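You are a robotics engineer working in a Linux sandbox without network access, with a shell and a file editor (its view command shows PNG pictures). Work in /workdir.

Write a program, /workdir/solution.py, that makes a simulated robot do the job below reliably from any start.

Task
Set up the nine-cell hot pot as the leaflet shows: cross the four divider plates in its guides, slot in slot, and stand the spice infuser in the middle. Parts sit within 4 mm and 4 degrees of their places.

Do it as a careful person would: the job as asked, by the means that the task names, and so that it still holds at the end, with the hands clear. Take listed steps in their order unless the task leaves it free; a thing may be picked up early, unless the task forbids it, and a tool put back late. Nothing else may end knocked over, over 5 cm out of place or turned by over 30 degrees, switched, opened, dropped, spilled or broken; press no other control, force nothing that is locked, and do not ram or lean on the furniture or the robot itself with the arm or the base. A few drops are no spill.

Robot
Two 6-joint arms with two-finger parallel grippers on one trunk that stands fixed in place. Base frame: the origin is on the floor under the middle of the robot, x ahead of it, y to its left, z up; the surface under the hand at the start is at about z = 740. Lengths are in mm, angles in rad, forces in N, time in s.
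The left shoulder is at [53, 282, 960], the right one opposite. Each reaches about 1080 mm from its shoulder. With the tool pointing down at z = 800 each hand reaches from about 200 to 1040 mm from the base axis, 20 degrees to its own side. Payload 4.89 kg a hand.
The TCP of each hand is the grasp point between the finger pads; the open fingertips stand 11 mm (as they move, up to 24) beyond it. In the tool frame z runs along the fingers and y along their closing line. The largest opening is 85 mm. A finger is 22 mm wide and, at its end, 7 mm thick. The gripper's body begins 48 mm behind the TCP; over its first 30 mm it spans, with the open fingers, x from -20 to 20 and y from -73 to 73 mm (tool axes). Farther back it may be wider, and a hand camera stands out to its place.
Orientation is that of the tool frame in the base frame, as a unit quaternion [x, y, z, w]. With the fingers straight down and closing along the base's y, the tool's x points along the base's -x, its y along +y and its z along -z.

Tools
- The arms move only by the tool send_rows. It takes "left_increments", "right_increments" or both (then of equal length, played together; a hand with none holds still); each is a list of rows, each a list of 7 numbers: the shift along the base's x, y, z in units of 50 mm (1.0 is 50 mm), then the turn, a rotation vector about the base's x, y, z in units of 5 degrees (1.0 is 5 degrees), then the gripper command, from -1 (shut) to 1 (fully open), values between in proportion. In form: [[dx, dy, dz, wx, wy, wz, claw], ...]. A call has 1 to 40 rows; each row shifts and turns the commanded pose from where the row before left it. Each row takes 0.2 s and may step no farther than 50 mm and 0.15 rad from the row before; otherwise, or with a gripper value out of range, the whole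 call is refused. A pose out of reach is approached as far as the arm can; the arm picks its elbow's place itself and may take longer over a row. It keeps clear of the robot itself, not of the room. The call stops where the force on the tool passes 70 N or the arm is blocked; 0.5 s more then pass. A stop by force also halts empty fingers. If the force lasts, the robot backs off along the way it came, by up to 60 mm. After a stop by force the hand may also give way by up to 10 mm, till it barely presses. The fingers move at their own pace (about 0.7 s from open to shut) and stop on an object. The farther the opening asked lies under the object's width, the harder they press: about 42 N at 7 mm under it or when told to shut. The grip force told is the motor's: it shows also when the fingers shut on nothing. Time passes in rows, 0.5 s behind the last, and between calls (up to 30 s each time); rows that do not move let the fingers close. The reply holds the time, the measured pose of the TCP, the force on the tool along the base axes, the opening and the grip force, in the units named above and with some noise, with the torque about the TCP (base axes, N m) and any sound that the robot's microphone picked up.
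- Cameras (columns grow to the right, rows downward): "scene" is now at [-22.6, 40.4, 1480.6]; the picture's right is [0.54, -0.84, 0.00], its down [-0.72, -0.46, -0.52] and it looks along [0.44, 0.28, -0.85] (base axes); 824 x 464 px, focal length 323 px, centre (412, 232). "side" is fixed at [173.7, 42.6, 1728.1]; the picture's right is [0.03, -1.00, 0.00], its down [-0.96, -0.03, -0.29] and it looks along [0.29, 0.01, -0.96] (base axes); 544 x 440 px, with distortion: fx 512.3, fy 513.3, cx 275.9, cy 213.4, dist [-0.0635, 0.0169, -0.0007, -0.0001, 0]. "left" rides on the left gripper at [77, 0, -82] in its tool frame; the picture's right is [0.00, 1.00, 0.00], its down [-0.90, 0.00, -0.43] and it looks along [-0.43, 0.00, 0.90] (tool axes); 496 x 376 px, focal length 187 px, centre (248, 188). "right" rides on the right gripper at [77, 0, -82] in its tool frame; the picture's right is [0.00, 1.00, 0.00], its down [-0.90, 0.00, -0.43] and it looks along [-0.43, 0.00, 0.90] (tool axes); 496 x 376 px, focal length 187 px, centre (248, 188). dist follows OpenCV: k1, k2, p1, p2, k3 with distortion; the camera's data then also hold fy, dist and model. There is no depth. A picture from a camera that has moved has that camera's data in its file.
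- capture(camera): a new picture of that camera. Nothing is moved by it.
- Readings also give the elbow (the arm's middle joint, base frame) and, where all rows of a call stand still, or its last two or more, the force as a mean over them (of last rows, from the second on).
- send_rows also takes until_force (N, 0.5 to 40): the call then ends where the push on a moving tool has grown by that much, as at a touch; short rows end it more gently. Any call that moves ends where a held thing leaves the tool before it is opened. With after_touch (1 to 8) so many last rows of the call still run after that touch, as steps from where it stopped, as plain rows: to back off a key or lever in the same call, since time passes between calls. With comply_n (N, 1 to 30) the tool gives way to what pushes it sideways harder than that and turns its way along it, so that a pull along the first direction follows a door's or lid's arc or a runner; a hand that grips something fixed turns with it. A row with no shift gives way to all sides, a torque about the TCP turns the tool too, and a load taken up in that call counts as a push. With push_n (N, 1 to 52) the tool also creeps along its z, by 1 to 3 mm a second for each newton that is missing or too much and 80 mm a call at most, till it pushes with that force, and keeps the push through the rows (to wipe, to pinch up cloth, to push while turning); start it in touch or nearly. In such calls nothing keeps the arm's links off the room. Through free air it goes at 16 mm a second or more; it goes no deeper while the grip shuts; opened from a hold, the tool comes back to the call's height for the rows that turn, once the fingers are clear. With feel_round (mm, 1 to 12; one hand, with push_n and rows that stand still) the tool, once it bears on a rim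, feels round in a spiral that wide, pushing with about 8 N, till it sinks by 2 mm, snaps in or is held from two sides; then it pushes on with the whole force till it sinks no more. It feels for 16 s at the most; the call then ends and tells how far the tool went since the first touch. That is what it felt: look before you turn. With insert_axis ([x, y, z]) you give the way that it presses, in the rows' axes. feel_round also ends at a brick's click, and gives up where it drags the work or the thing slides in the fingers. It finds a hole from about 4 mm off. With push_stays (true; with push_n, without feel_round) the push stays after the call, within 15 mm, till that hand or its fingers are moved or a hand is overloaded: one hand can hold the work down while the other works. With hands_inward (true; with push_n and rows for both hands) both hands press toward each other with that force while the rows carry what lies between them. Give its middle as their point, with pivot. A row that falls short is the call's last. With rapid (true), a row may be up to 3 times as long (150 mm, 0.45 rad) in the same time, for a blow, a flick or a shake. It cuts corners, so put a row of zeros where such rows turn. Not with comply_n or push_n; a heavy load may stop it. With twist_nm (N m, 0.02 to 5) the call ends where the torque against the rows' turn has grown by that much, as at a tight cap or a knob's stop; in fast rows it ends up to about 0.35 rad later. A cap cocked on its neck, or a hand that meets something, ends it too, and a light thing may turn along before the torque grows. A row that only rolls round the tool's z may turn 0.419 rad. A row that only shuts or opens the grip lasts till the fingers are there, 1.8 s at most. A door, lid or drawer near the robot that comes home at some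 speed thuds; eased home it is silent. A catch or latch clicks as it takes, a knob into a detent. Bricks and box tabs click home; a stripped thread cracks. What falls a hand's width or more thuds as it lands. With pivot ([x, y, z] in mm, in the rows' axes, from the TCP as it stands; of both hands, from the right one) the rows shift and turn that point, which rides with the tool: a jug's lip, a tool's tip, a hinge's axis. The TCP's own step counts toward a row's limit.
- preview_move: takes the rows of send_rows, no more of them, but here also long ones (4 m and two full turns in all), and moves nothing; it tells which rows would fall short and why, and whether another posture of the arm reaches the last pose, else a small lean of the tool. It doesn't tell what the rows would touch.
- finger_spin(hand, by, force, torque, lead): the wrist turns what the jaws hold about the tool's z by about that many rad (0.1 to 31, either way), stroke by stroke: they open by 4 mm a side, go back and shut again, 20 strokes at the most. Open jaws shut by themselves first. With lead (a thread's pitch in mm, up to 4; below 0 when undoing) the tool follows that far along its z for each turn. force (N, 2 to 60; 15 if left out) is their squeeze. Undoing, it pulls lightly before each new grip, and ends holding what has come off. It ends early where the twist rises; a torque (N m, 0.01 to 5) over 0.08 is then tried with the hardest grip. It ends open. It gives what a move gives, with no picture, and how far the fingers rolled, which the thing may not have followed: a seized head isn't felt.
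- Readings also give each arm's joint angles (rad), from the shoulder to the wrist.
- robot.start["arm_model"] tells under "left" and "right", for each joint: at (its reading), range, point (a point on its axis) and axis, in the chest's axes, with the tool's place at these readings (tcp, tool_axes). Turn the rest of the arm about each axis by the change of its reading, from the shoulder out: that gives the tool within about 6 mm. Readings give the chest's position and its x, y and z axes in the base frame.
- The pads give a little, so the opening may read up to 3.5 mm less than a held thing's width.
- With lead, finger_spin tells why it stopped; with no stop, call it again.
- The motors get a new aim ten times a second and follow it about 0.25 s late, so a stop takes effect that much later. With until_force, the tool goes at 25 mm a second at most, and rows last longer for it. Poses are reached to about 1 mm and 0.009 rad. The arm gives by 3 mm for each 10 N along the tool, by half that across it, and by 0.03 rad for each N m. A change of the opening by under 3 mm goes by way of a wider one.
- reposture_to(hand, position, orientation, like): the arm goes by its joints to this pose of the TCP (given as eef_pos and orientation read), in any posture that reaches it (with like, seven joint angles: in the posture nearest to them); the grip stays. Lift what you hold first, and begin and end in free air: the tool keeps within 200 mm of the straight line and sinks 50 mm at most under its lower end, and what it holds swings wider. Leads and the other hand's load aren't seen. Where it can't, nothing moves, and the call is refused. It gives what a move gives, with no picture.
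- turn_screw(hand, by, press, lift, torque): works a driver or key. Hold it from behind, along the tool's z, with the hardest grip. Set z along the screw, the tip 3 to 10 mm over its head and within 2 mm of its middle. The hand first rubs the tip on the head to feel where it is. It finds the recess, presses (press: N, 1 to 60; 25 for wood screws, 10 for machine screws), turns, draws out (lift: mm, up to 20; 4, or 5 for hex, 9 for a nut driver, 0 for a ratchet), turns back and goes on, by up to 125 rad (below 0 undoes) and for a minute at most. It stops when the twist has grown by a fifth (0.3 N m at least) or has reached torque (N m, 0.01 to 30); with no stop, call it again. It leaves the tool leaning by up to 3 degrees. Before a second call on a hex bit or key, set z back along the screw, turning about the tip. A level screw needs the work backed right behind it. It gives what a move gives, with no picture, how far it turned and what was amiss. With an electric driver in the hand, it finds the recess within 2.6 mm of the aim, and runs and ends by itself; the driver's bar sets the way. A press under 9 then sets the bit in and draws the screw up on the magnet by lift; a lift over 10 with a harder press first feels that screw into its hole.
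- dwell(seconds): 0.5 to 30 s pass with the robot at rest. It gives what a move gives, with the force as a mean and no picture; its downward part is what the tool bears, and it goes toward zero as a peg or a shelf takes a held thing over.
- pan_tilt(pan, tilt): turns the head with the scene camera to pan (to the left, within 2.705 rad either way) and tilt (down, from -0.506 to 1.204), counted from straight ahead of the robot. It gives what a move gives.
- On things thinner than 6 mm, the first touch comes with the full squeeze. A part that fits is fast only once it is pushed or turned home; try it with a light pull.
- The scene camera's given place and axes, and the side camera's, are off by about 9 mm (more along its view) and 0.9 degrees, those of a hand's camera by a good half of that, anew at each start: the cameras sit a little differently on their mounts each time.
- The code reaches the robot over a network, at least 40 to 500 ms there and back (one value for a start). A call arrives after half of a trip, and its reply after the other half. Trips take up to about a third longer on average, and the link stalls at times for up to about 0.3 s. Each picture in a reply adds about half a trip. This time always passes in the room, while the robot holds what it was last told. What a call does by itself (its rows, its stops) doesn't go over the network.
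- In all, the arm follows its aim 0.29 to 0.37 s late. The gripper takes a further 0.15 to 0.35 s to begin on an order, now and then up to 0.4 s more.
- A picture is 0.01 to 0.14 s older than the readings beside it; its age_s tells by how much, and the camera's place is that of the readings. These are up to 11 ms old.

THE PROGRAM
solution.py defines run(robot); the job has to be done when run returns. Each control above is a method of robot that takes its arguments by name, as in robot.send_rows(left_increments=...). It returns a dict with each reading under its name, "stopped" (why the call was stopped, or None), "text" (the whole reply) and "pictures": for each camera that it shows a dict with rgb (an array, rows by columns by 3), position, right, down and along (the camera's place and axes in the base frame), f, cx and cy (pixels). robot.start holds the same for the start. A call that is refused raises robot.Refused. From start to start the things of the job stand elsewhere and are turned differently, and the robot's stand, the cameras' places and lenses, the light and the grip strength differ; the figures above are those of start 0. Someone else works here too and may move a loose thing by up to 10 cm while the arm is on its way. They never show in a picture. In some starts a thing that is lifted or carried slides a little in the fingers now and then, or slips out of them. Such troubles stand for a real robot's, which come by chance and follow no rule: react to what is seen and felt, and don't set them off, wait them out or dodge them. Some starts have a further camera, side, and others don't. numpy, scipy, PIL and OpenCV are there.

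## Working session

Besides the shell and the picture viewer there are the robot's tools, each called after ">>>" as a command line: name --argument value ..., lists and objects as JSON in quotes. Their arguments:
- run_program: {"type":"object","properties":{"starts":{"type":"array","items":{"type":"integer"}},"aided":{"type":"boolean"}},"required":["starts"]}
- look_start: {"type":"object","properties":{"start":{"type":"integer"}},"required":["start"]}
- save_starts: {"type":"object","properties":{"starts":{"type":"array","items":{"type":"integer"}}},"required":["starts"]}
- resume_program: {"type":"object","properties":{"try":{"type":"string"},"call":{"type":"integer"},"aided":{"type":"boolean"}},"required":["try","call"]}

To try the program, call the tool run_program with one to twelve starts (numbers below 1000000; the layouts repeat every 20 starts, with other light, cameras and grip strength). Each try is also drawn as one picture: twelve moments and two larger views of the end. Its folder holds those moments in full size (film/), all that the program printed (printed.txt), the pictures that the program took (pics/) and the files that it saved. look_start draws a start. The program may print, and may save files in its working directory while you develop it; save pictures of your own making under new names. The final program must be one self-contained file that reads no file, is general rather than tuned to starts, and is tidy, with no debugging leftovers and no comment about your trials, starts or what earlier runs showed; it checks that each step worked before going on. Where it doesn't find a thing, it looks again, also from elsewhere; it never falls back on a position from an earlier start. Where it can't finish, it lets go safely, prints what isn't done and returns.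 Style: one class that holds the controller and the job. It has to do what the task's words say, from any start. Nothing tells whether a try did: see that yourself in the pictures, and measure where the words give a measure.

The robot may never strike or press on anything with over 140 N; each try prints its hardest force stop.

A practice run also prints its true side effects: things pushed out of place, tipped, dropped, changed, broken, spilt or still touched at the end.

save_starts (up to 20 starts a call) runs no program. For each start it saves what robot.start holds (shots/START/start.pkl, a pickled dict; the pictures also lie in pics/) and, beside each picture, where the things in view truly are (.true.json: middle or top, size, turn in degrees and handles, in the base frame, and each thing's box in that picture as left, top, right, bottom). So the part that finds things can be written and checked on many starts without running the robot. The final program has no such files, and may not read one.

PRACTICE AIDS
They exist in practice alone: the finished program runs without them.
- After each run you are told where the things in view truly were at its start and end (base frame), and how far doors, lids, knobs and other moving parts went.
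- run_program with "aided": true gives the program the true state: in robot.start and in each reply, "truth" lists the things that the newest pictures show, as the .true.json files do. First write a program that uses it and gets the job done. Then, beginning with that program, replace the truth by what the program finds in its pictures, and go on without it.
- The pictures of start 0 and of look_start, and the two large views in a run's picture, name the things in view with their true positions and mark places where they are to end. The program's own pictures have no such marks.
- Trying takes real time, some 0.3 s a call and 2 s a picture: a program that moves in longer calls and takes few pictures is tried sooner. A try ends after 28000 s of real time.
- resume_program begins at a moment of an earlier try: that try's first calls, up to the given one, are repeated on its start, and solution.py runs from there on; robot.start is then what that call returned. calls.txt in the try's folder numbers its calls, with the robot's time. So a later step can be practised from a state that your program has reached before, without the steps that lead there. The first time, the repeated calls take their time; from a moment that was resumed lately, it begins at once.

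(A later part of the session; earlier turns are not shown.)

View /workdir/tmp/scene0.png

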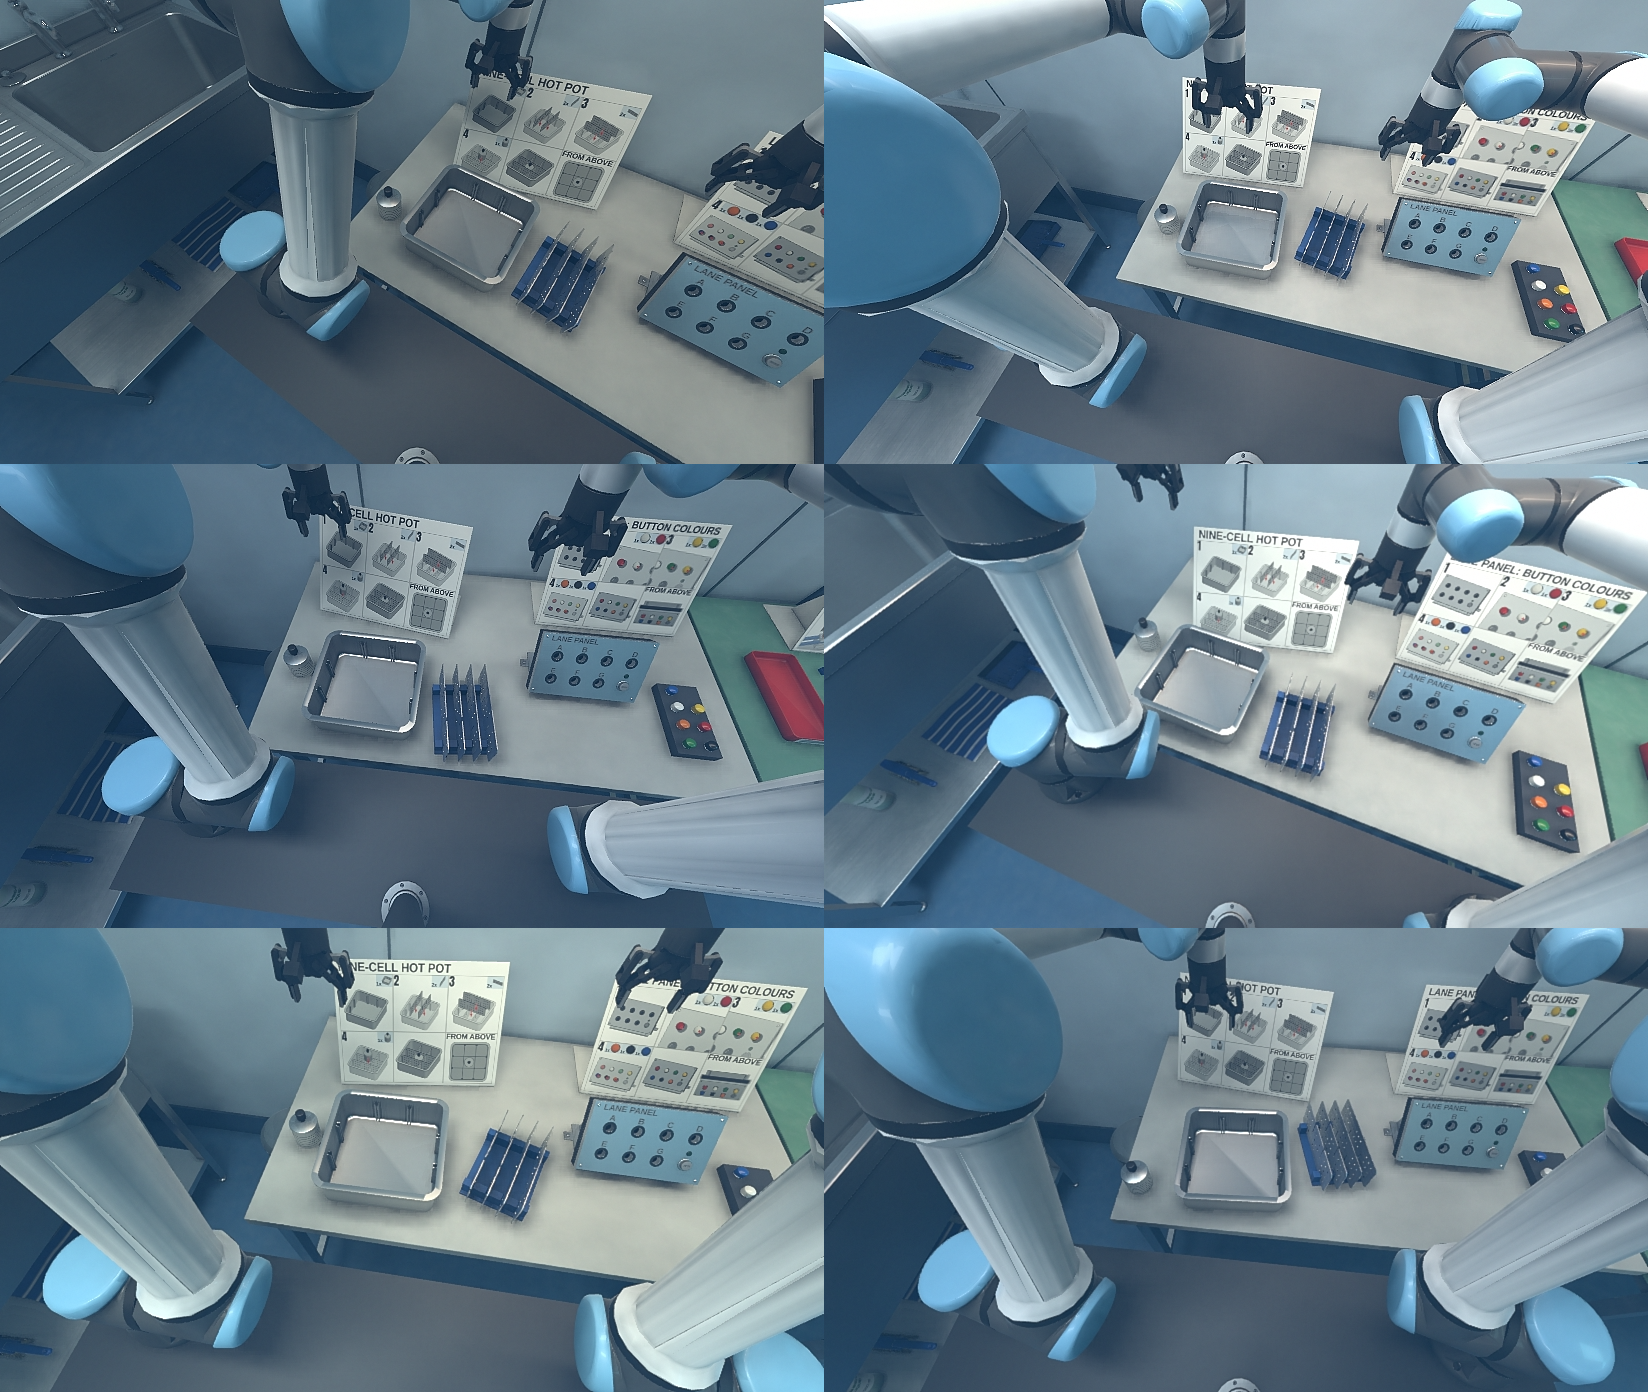

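View /workdir/tmp/scene1.png

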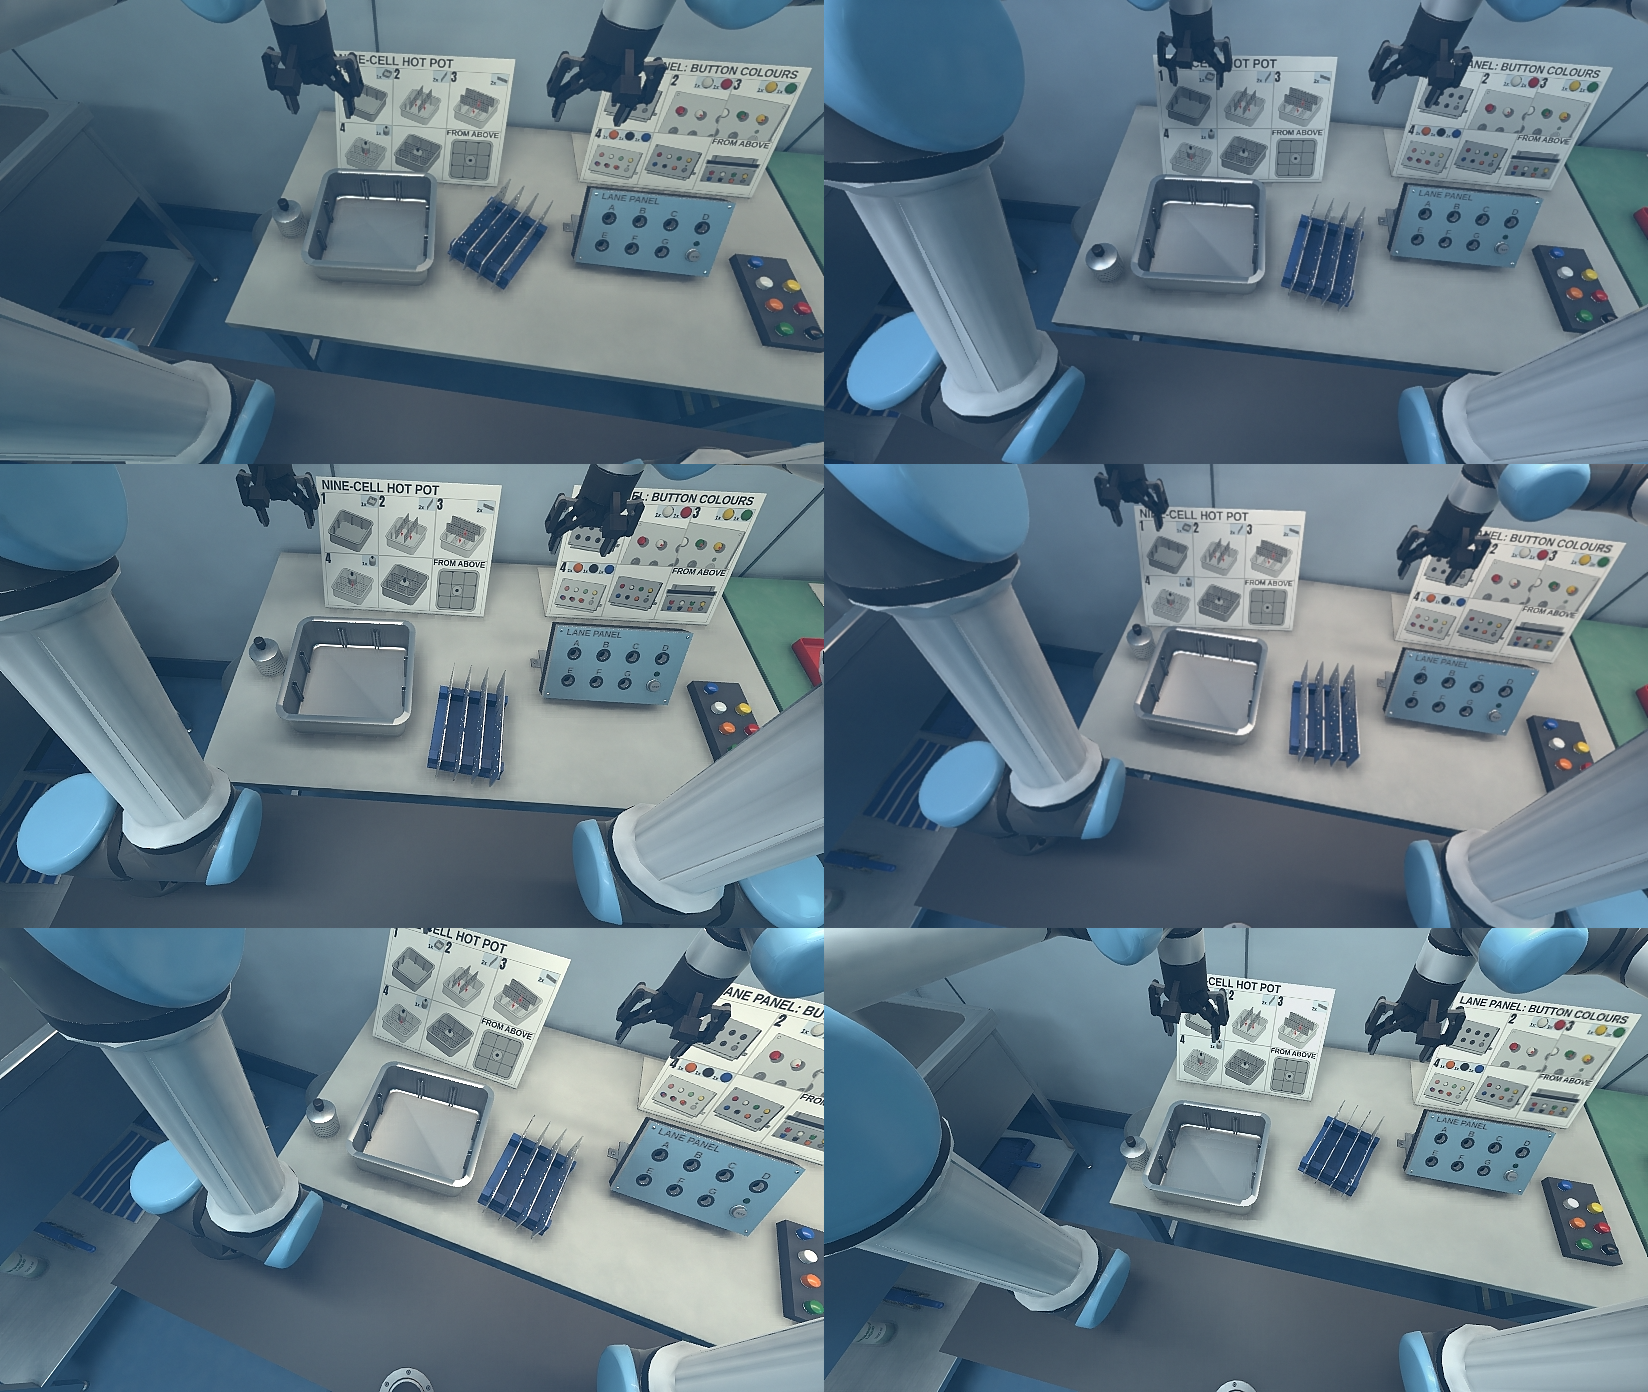

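>>> look_start --start 2

```text
t: 0.0
left_eef_pos: [663.5, 292.7, 1012.9]
left_orientation: [0.0, 1.0, 0.0, 0.0]
left_ft_force: [0.5, -0.7, -0.6]
left_wrist_torque: [-0.03, 0.0, 0.02]
left_finger_gap: 85.1
left_finger_force: 0.1
left_joint angles: [-0.01, 0.302, 0.0, 1.555, 1.857, 1.571, -0.01]
left_elbow: [184.9, 413.2, 1367.1]
right_eef_pos: [513.4, -225.2, 1087.1]
right_orientation: [0.0, 1.0, 0.0, 0.0]
right_ft_force: [1.0, -0.5, 0.7]
right_wrist_torque: [0.02, -0.01, -0.01]
right_finger_gap: 85.2
right_finger_force: 0.2
right_joint angles: [0.131, -0.031, 0.0, 1.745, 1.714, 1.571, 0.131]
right_elbow: [48.5, -414.5, 1381.8]
chest position: [-0.1, 0.0, 960.0]
chest axes: [[1.0, 0.0, 0.0], [0.0, 1.0, 0.0], [0.0, 0.0, 1.0]]
head pan, tilt: [0.108, 1.077]
pictures: runs/002_start2/pics/000_scene.png, runs/002_start2/pics/000_right.png, runs/002_start2/pics/000_left.png, runs/002_start2/pics/000_side.png
```

```bash
cd /workdir; cat > lib_explore.py <<'EOF'
import numpy as np, pickle
from scipy.spatial.transform import Rotation as Rot
DOWN = Rot.from_quat([0,1,0,0])
def ori(yaw=0, pitch=0, roll=0):
    # pitch>0: fingers point forward (+x)
    return Rot.from_euler('z',yaw,degrees=True)*Rot.from_euler('y',-pitch,degrees=True)*Rot.from_euler('x',roll,degrees=True)*DOWN
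class X:
    def __init__(s, robot):
        s.r=robot; s.last=robot.start; s.claw={'left':1,'right':1}; s.log=[]
    def pose(s,h):
        return np.array(s.last[h+'_eef_pos'],float), Rot.from_quat(s.last[h+'_orientation'])
    def go(s,h,p,R=None,claw=None,step=45,**kw):
        p0,R0=s.pose(h)
        if R is None: R=R0
        if claw is not None: s.claw[h]=claw
        d=np.array(p,float)-p0; w=(R*R0.inv()).as_rotvec()
        n=int(max(1,np.ceil(np.linalg.norm(d)/step),np.ceil(np.linalg.norm(w)/0.14)))
        row=list(d/n/50)+list(np.degrees(w)/n/5)+[s.claw[h]]
        while n>0:
            k=min(n,40); n-=k
            s.last=s.r.send_rows(**{h+'_increments':[row]*k},**kw)
        q,Q=s.pose(h)
        print(h,'go',np.round(p,1),'err',np.round(q-p,2),np.round((Q*R.inv()).as_rotvec(degrees=True),2),s.last['stopped'],list(s.last['pictures']),s.last['t'], s.last[h+'_ft_force'], s.last[h+'_finger_gap'])
        return s.last
    def snap(s,c,tag=''):
        r=s.r.capture(camera=c)
        s.log.append((tag,c,r,dict((k,v) for k,v in s.last.items() if k!='pictures')))
        return r
    def save(s):
        pickle.dump(s.log,open('log.pkl','wb'))
EOF
cat lib_explore.py > solution.py; cat >> solution.py <<'EOF'
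def run(robot):
    x=X(robot)
    x.go('left',[560,253,1050],ori())
    print(x.last['text'])
    r=x.snap('left'); print(r.keys()); print(r['text'])
    # leaflet
    x.go('left',[600,150,960],ori(10,25)); x.snap('left','leaflet')
    x.go('left',[640,190,960],ori(14,25)); x.snap('left','leaflet')
    x.go('left',[650,50,960],ori(14,25)); x.snap('left','leaflet')
    x.go('left',[560,100,900],ori(14,25)); x.snap('left','leaflet')
    # pot
    x.go('left',[420,160,960],ori(0,-25)); x.snap('left','pot')
    x.go('left',[420,160,900],ori(0,0)); x.snap('left','pot')
    x.go('left',[480,200,850],ori(0,0)); x.snap('left','pot')
    x.go('left',[420,160,900],ori(-90,0)); x.snap('left','pot')
    x.go('left',[420,40,900],ori(-90,0)); x.snap('left','plates')
    x.go('left',[420,20,880],ori(-90,25)); x.snap('left','plates')
    x.go('left',[420,100,950],ori(0,0))
    x.go('left',[375,374,900],ori(0,0)); x.snap('left','infuser')
    x.go('left',[375,374,1000],ori(0,0))
    x.go('right',[420,-90,950],ori(0,-25)); x.snap('right','plates')
    x.go('right',[420,-90,880],ori(-4,0)); x.snap('right','plates')
    x.go('right',[420,-180,880],ori(86,0)); x.snap('right','plates')
    x.go('right',[420,-200,860],ori(86,20)); x.snap('right','plates')
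    x.snap('scene')
    x.save()
EOF
```

```text
(no output)
```

>>> run_program --starts '[0]' --aided true

```text
start 0: the program ran to its end; ended at 48 s after 35 calls; force stops 0; side effects: none; picture: runs/003_start0/film.png
truly, at the start (base frame, mm): square pot middle [419.0, 160.0, 785.0], turned -91.0 degrees; divider plate middle [422.0, -37.0, 792.0], turned -4.0 degrees; divider plate middle [419.0, -73.0, 792.0], turned -4.0 degrees; divider plate middle [416.0, -109.0, 792.0], turned -4.0 degrees; divider plate middle [414.0, -145.0, 792.0], turned -4.0 degrees; spice infuser middle [375.0, 374.0, 792.0], turned -179.0 degrees; leaflet middle [729.0, 117.0, 873.0], turned -76.0 degrees; test key middle [442.0, -490.0, 811.0], slid to -0.0 (shut 0.0, open 3.0); plate holder middle [418.0, -89.0, 758.0], turned -94.0 degrees; leaflet middle [785.0, -520.0, 873.0], turned -90.0 degrees
truly, at the end (base frame, mm): square pot middle [419.0, 160.0, 785.0], turned -91.0 degrees; divider plate middle [422.0, -37.0, 792.0], turned -4.0 degrees; divider plate middle [419.0, -73.0, 792.0], turned -4.0 degrees; divider plate middle [416.0, -109.0, 792.0], turned -4.0 degrees; divider plate middle [414.0, -145.0, 792.0], turned -4.0 degrees; spice infuser middle [375.0, 374.0, 792.0], turned -179.0 degrees; plate holder middle [418.0, -89.0, 758.0], turned -94.0 degrees; leaflet middle [729.0, 117.0, 873.0], turned -76.0 degrees
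truly, parts that move: test key slides from 0 (shut) to 3 (open) mm: -0 at the start, -0 to -0 on the way, -0 at the end

left_orientation: [0.0, 1.0, 0.0, 0.001]
left_ft_force: [1.5, -0.5, 0.3]
left_wrist_torque: [0.02, 0.02, -0.02]
left_finger_gap: 84.9
left_finger_force: 0.0
left_joint angles: [0.068, 0.07, 0.0, 1.749, 1.82, 1.571, 0.07]
left_elbow: [89.4, 410.6, 1384.1]
right_eef_pos: [578.0, -262.9, 1020.3]
right_orientation: [0.0, 1.0, 0.0, 0.0]
right_ft_force: [0.2, 0.8, -0.6]
right_wrist_torque: [-0.01, -0.01, -0.01]
right_finger_gap: 85.0
right_finger_force: 0.1
right_joint angles: [0.044, 0.12, 0.0, 1.759, 1.88, 1.571, 0.044]
right_elbow: [110.3, -412.7, 1385.8]
left joints allow a turn about the tool's z of: [3.142, -2.967]
chest position: [0.0, -0.0, 959.9]
chest axes: [[1.0, 0.0001, -0.0001], [-0.0001, 1.0, 0.0], [0.0001, 0.0, 1.0]]
head pan, tilt: [0.565, 1.019]
dict_keys(['stopped', 'text', 'taken', 'truth', 'pictures'])
taken
left go [600 150 960] err [-1.4  0.   2.3] [-0.02  0.19  0.1 ] None [] 3.9 [0.3, 0.4, 0.5] 84.9
left go [640 190 960] err [0.6 1.8 0. ] [-0.06 -0.37 -0.26] None [] 5.9 [-0.8, -1.0, -0.6] 84.9
left go [650  50 960] err [-0.8 -2.6  0.9] [ 0.26  0.49 -0.05] None [] 8.3 [-0.7, 0.6, 1.0] 84.9
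left go [560 100 900] err [3.  2.7 1.9] [-0.13 -0.4   0.08] None [] 10.5 [0.3, 1.1, 0.1] 84.9
left go [420 160 960] err [-2.5  0.5  0.8] [ 0.22  0.07 -0.05] None [] 13.8 [-1.0, -0.8, 0.6] 84.9
left go [420 160 900] err [ 0.2 -1.5 -1.3] [-0.23  0.34  0.  ] None [] 16.3 [-0.3, -0.3, 0.3] 84.9
left go [480 200 850] err [-0.6 -1.3  0. ] [-0.11 -0.23 -0.11] None [] 18.2 [-0.8, -0.1, -0.4] 84.9
left go [420 160 900] err [ 2.8  1.2 -0.9] [ 0.   -0.32  0.32] None [] 22.2 [0.4, -0.1, -0.5] 84.9
left go [420  40 900] err [-0.4 -1.9 -0.6] [ 0.16  0.   -0.  ] None [] 24.5 [0.3, -0.3, 0.4] 84.9
left go [420  20 880] err [0.7 2.7 0.8] [0.17 0.02 0.08] None [] 26.9 [0.5, 0.1, 0.3] 84.9
left go [420 100 950] err [ 0.1 -0.2 -0.3] [-0.34 -0.46 -0.23] None [] 30.8 [-0.2, 0.3, 0.1] 84.9
left go [375 374 900] err [-2.2 -1.2  2.2] [0.   0.11 0.23] None [] 33.2 [-0.2, -0.1, -0.5] 84.9
left go [ 375  374 1000] err [-2.1  1.3  0.4] [ 0.11  0.   -0.34] None [] 35.6 [0.5, -0.1, -0.6] 84.9
right go [420 -90 950] err [ 0.   2.9 -0.6] [-0.2  -0.04  0.16] None [] 37.9 [-0.1, -1.0, 0.5] 85.0
right go [420 -90 880] err [ 0.  -3.5  1.9] [0.12 0.23 0.1 ] None [] 40.2 [-0.7, -0.1, 0.0] 85.0
right go [ 420 -180  880] err [ 0.  -0.6 -1.2] [ 0.08  0.08 -0.3 ] None [] 44.2 [0.9, -0.6, 0.4] 85.0
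right go [ 420 -200  860] err [ 0.9  1.5 -1.3] [0.13 0.11 0.07] None [] 46.4 [0.1, -1.7, -0.4] 85.0
```

```bash
cd /workdir; ls runs/003_start0 runs/003_start0/pics; cat runs/003_start0/calls.txt | head; cat runs/003_start0/printed.txt | head -8
```

```text
runs/003_start0:
calls.txt
film
film.png
log.pkl
pics
printed.txt
solution.py

runs/003_start0/pics:
000_left.json
000_left.png
000_right.json
000_right.png
000_scene.json
000_scene.png
000_side.json
000_side.png
002_left.json
002_left.png
004_left.json
004_left.png
007_left.json
007_left.png
009_left.json
009_left.png
011_left.json
011_left.png
014_left.json
014_left.png
017_left.json
017_left.png
019_left.json
019_left.png
022_left.json
022_left.png
024_left.json
024_left.png
026_left.json
026_left.png
031_left.json
031_left.png
034_right.json
034_right.png
037_right.json
037_right.png
040_right.json
040_right.png
042_right.json
042_right.png
043_scene.json
043_scene.png
1 1.4 s send_rows
2 1.9 s capture
3 3.9 s send_rows
4 4.3 s capture
5 5.9 s send_rows
6 6.3 s capture
7 8.3 s send_rows
8 8.7 s capture
9 10.5 s send_rows
10 10.9 s capture
left go [ 560  253 1050] err [-0.1 -1.7 -3.8] [ 0.   -0.11  0.  ] None [] 1.4 [1.5, -0.5, 0.3] 84.9
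t: 1.4
left_eef_pos: [559.9, 251.3, 1046.2]
left_orientation: [0.0, 1.0, 0.0, 0.001]
left_ft_force: [1.5, -0.5, 0.3]
left_wrist_torque: [0.02, 0.02, -0.02]
left_finger_gap: 84.9
left_finger_force: 0.0
```

View /workdir/runs/003_start0/film.png

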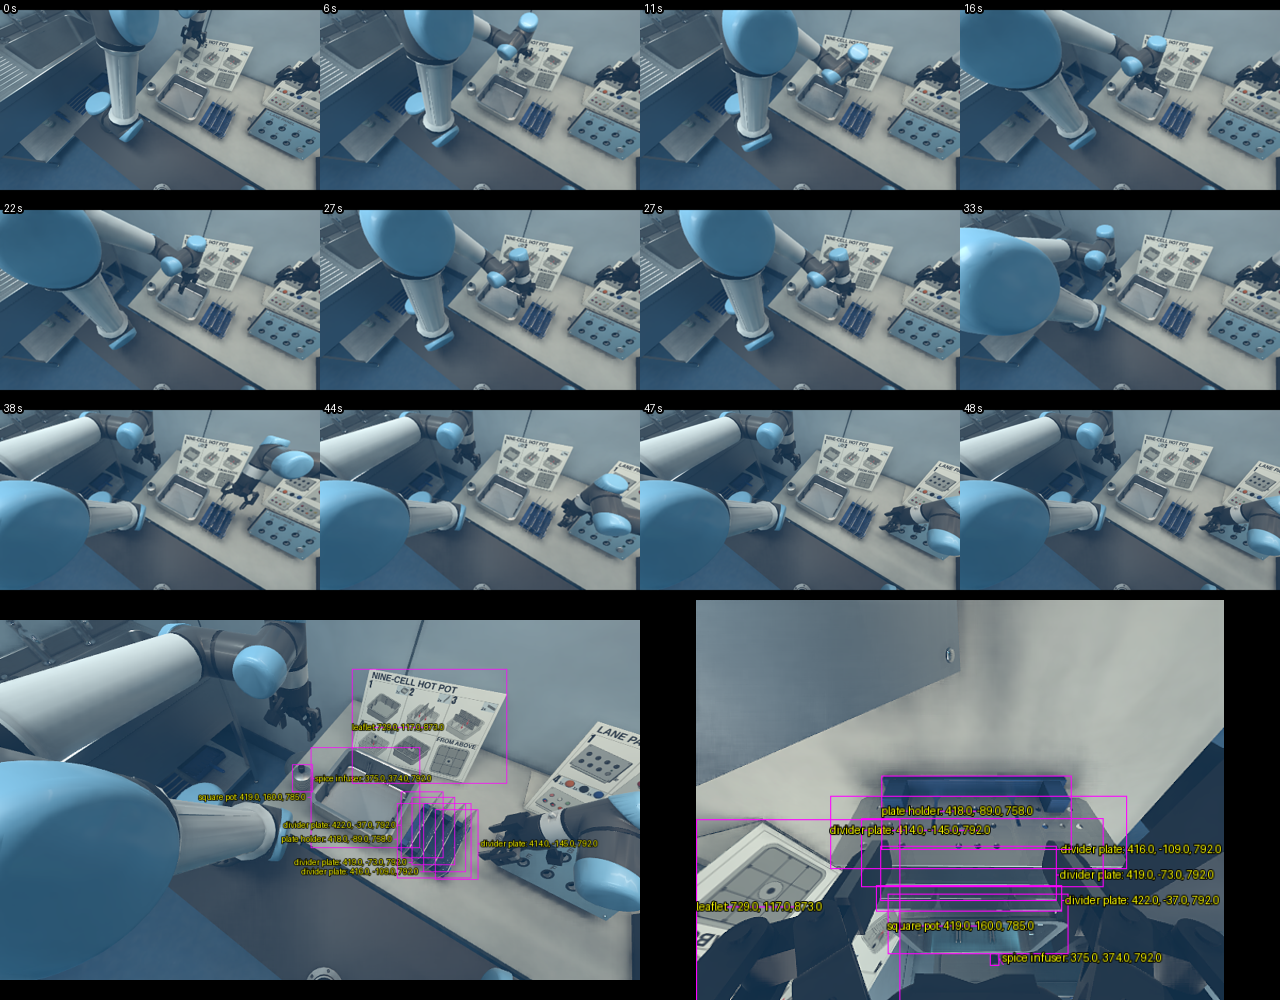

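```bash
cd /workdir; cat > mont.py <<'EOF'
import cv2,numpy as np,sys
def mont(files,out,cols=2,scale=1.6,rot=True):
    ims=[]
    for f in files:
        im=cv2.imread(f) if isinstance(f,str) else f
        if rot: im=im[::-1,::-1]
        im=cv2.resize(im,None,fx=scale,fy=scale,interpolation=cv2.INTER_CUBIC)
        if isinstance(f,str): cv2.putText(im,f.split('/')[-1],(5,18),0,0.6,(0,255,255),1)
        ims.append(im)
    H=max(i.shape[0] for i in ims);W=max(i.shape[1] for i in ims)
    ims=[cv2.copyMakeBorder(i,0,H-i.shape[0],0,W-i.shape[1],0) for i in ims]
    while len(ims)%cols: ims.append(np.zeros_like(ims[0]))
    cv2.imwrite(out,np.vstack([np.hstack(ims[i:i+cols]) for i in range(0,len(ims),cols)]))
if __name__=='__main__':
    mont(sys.argv[4:],sys.argv[1],int(sys.argv[2]),float(sys.argv[3]))
EOF
P=runs/003_start0/pics; python3 mont.py tmp/a.png 2 1.7 $P/004_left.png $P/007_left.png $P/009_left.png $P/011_left.png;  python3 mont.py tmp/b.png 2 1.7 $P/014_left.png $P/017_left.png $P/019_left.png $P/022_left.png; python3 mont.py tmp/c.png 2 1.7 $P/024_left.png $P/026_left.png $P/031_left.png $P/034_right.png $P/037_right.png $P/040_right.png
```

```text
(no output)
```

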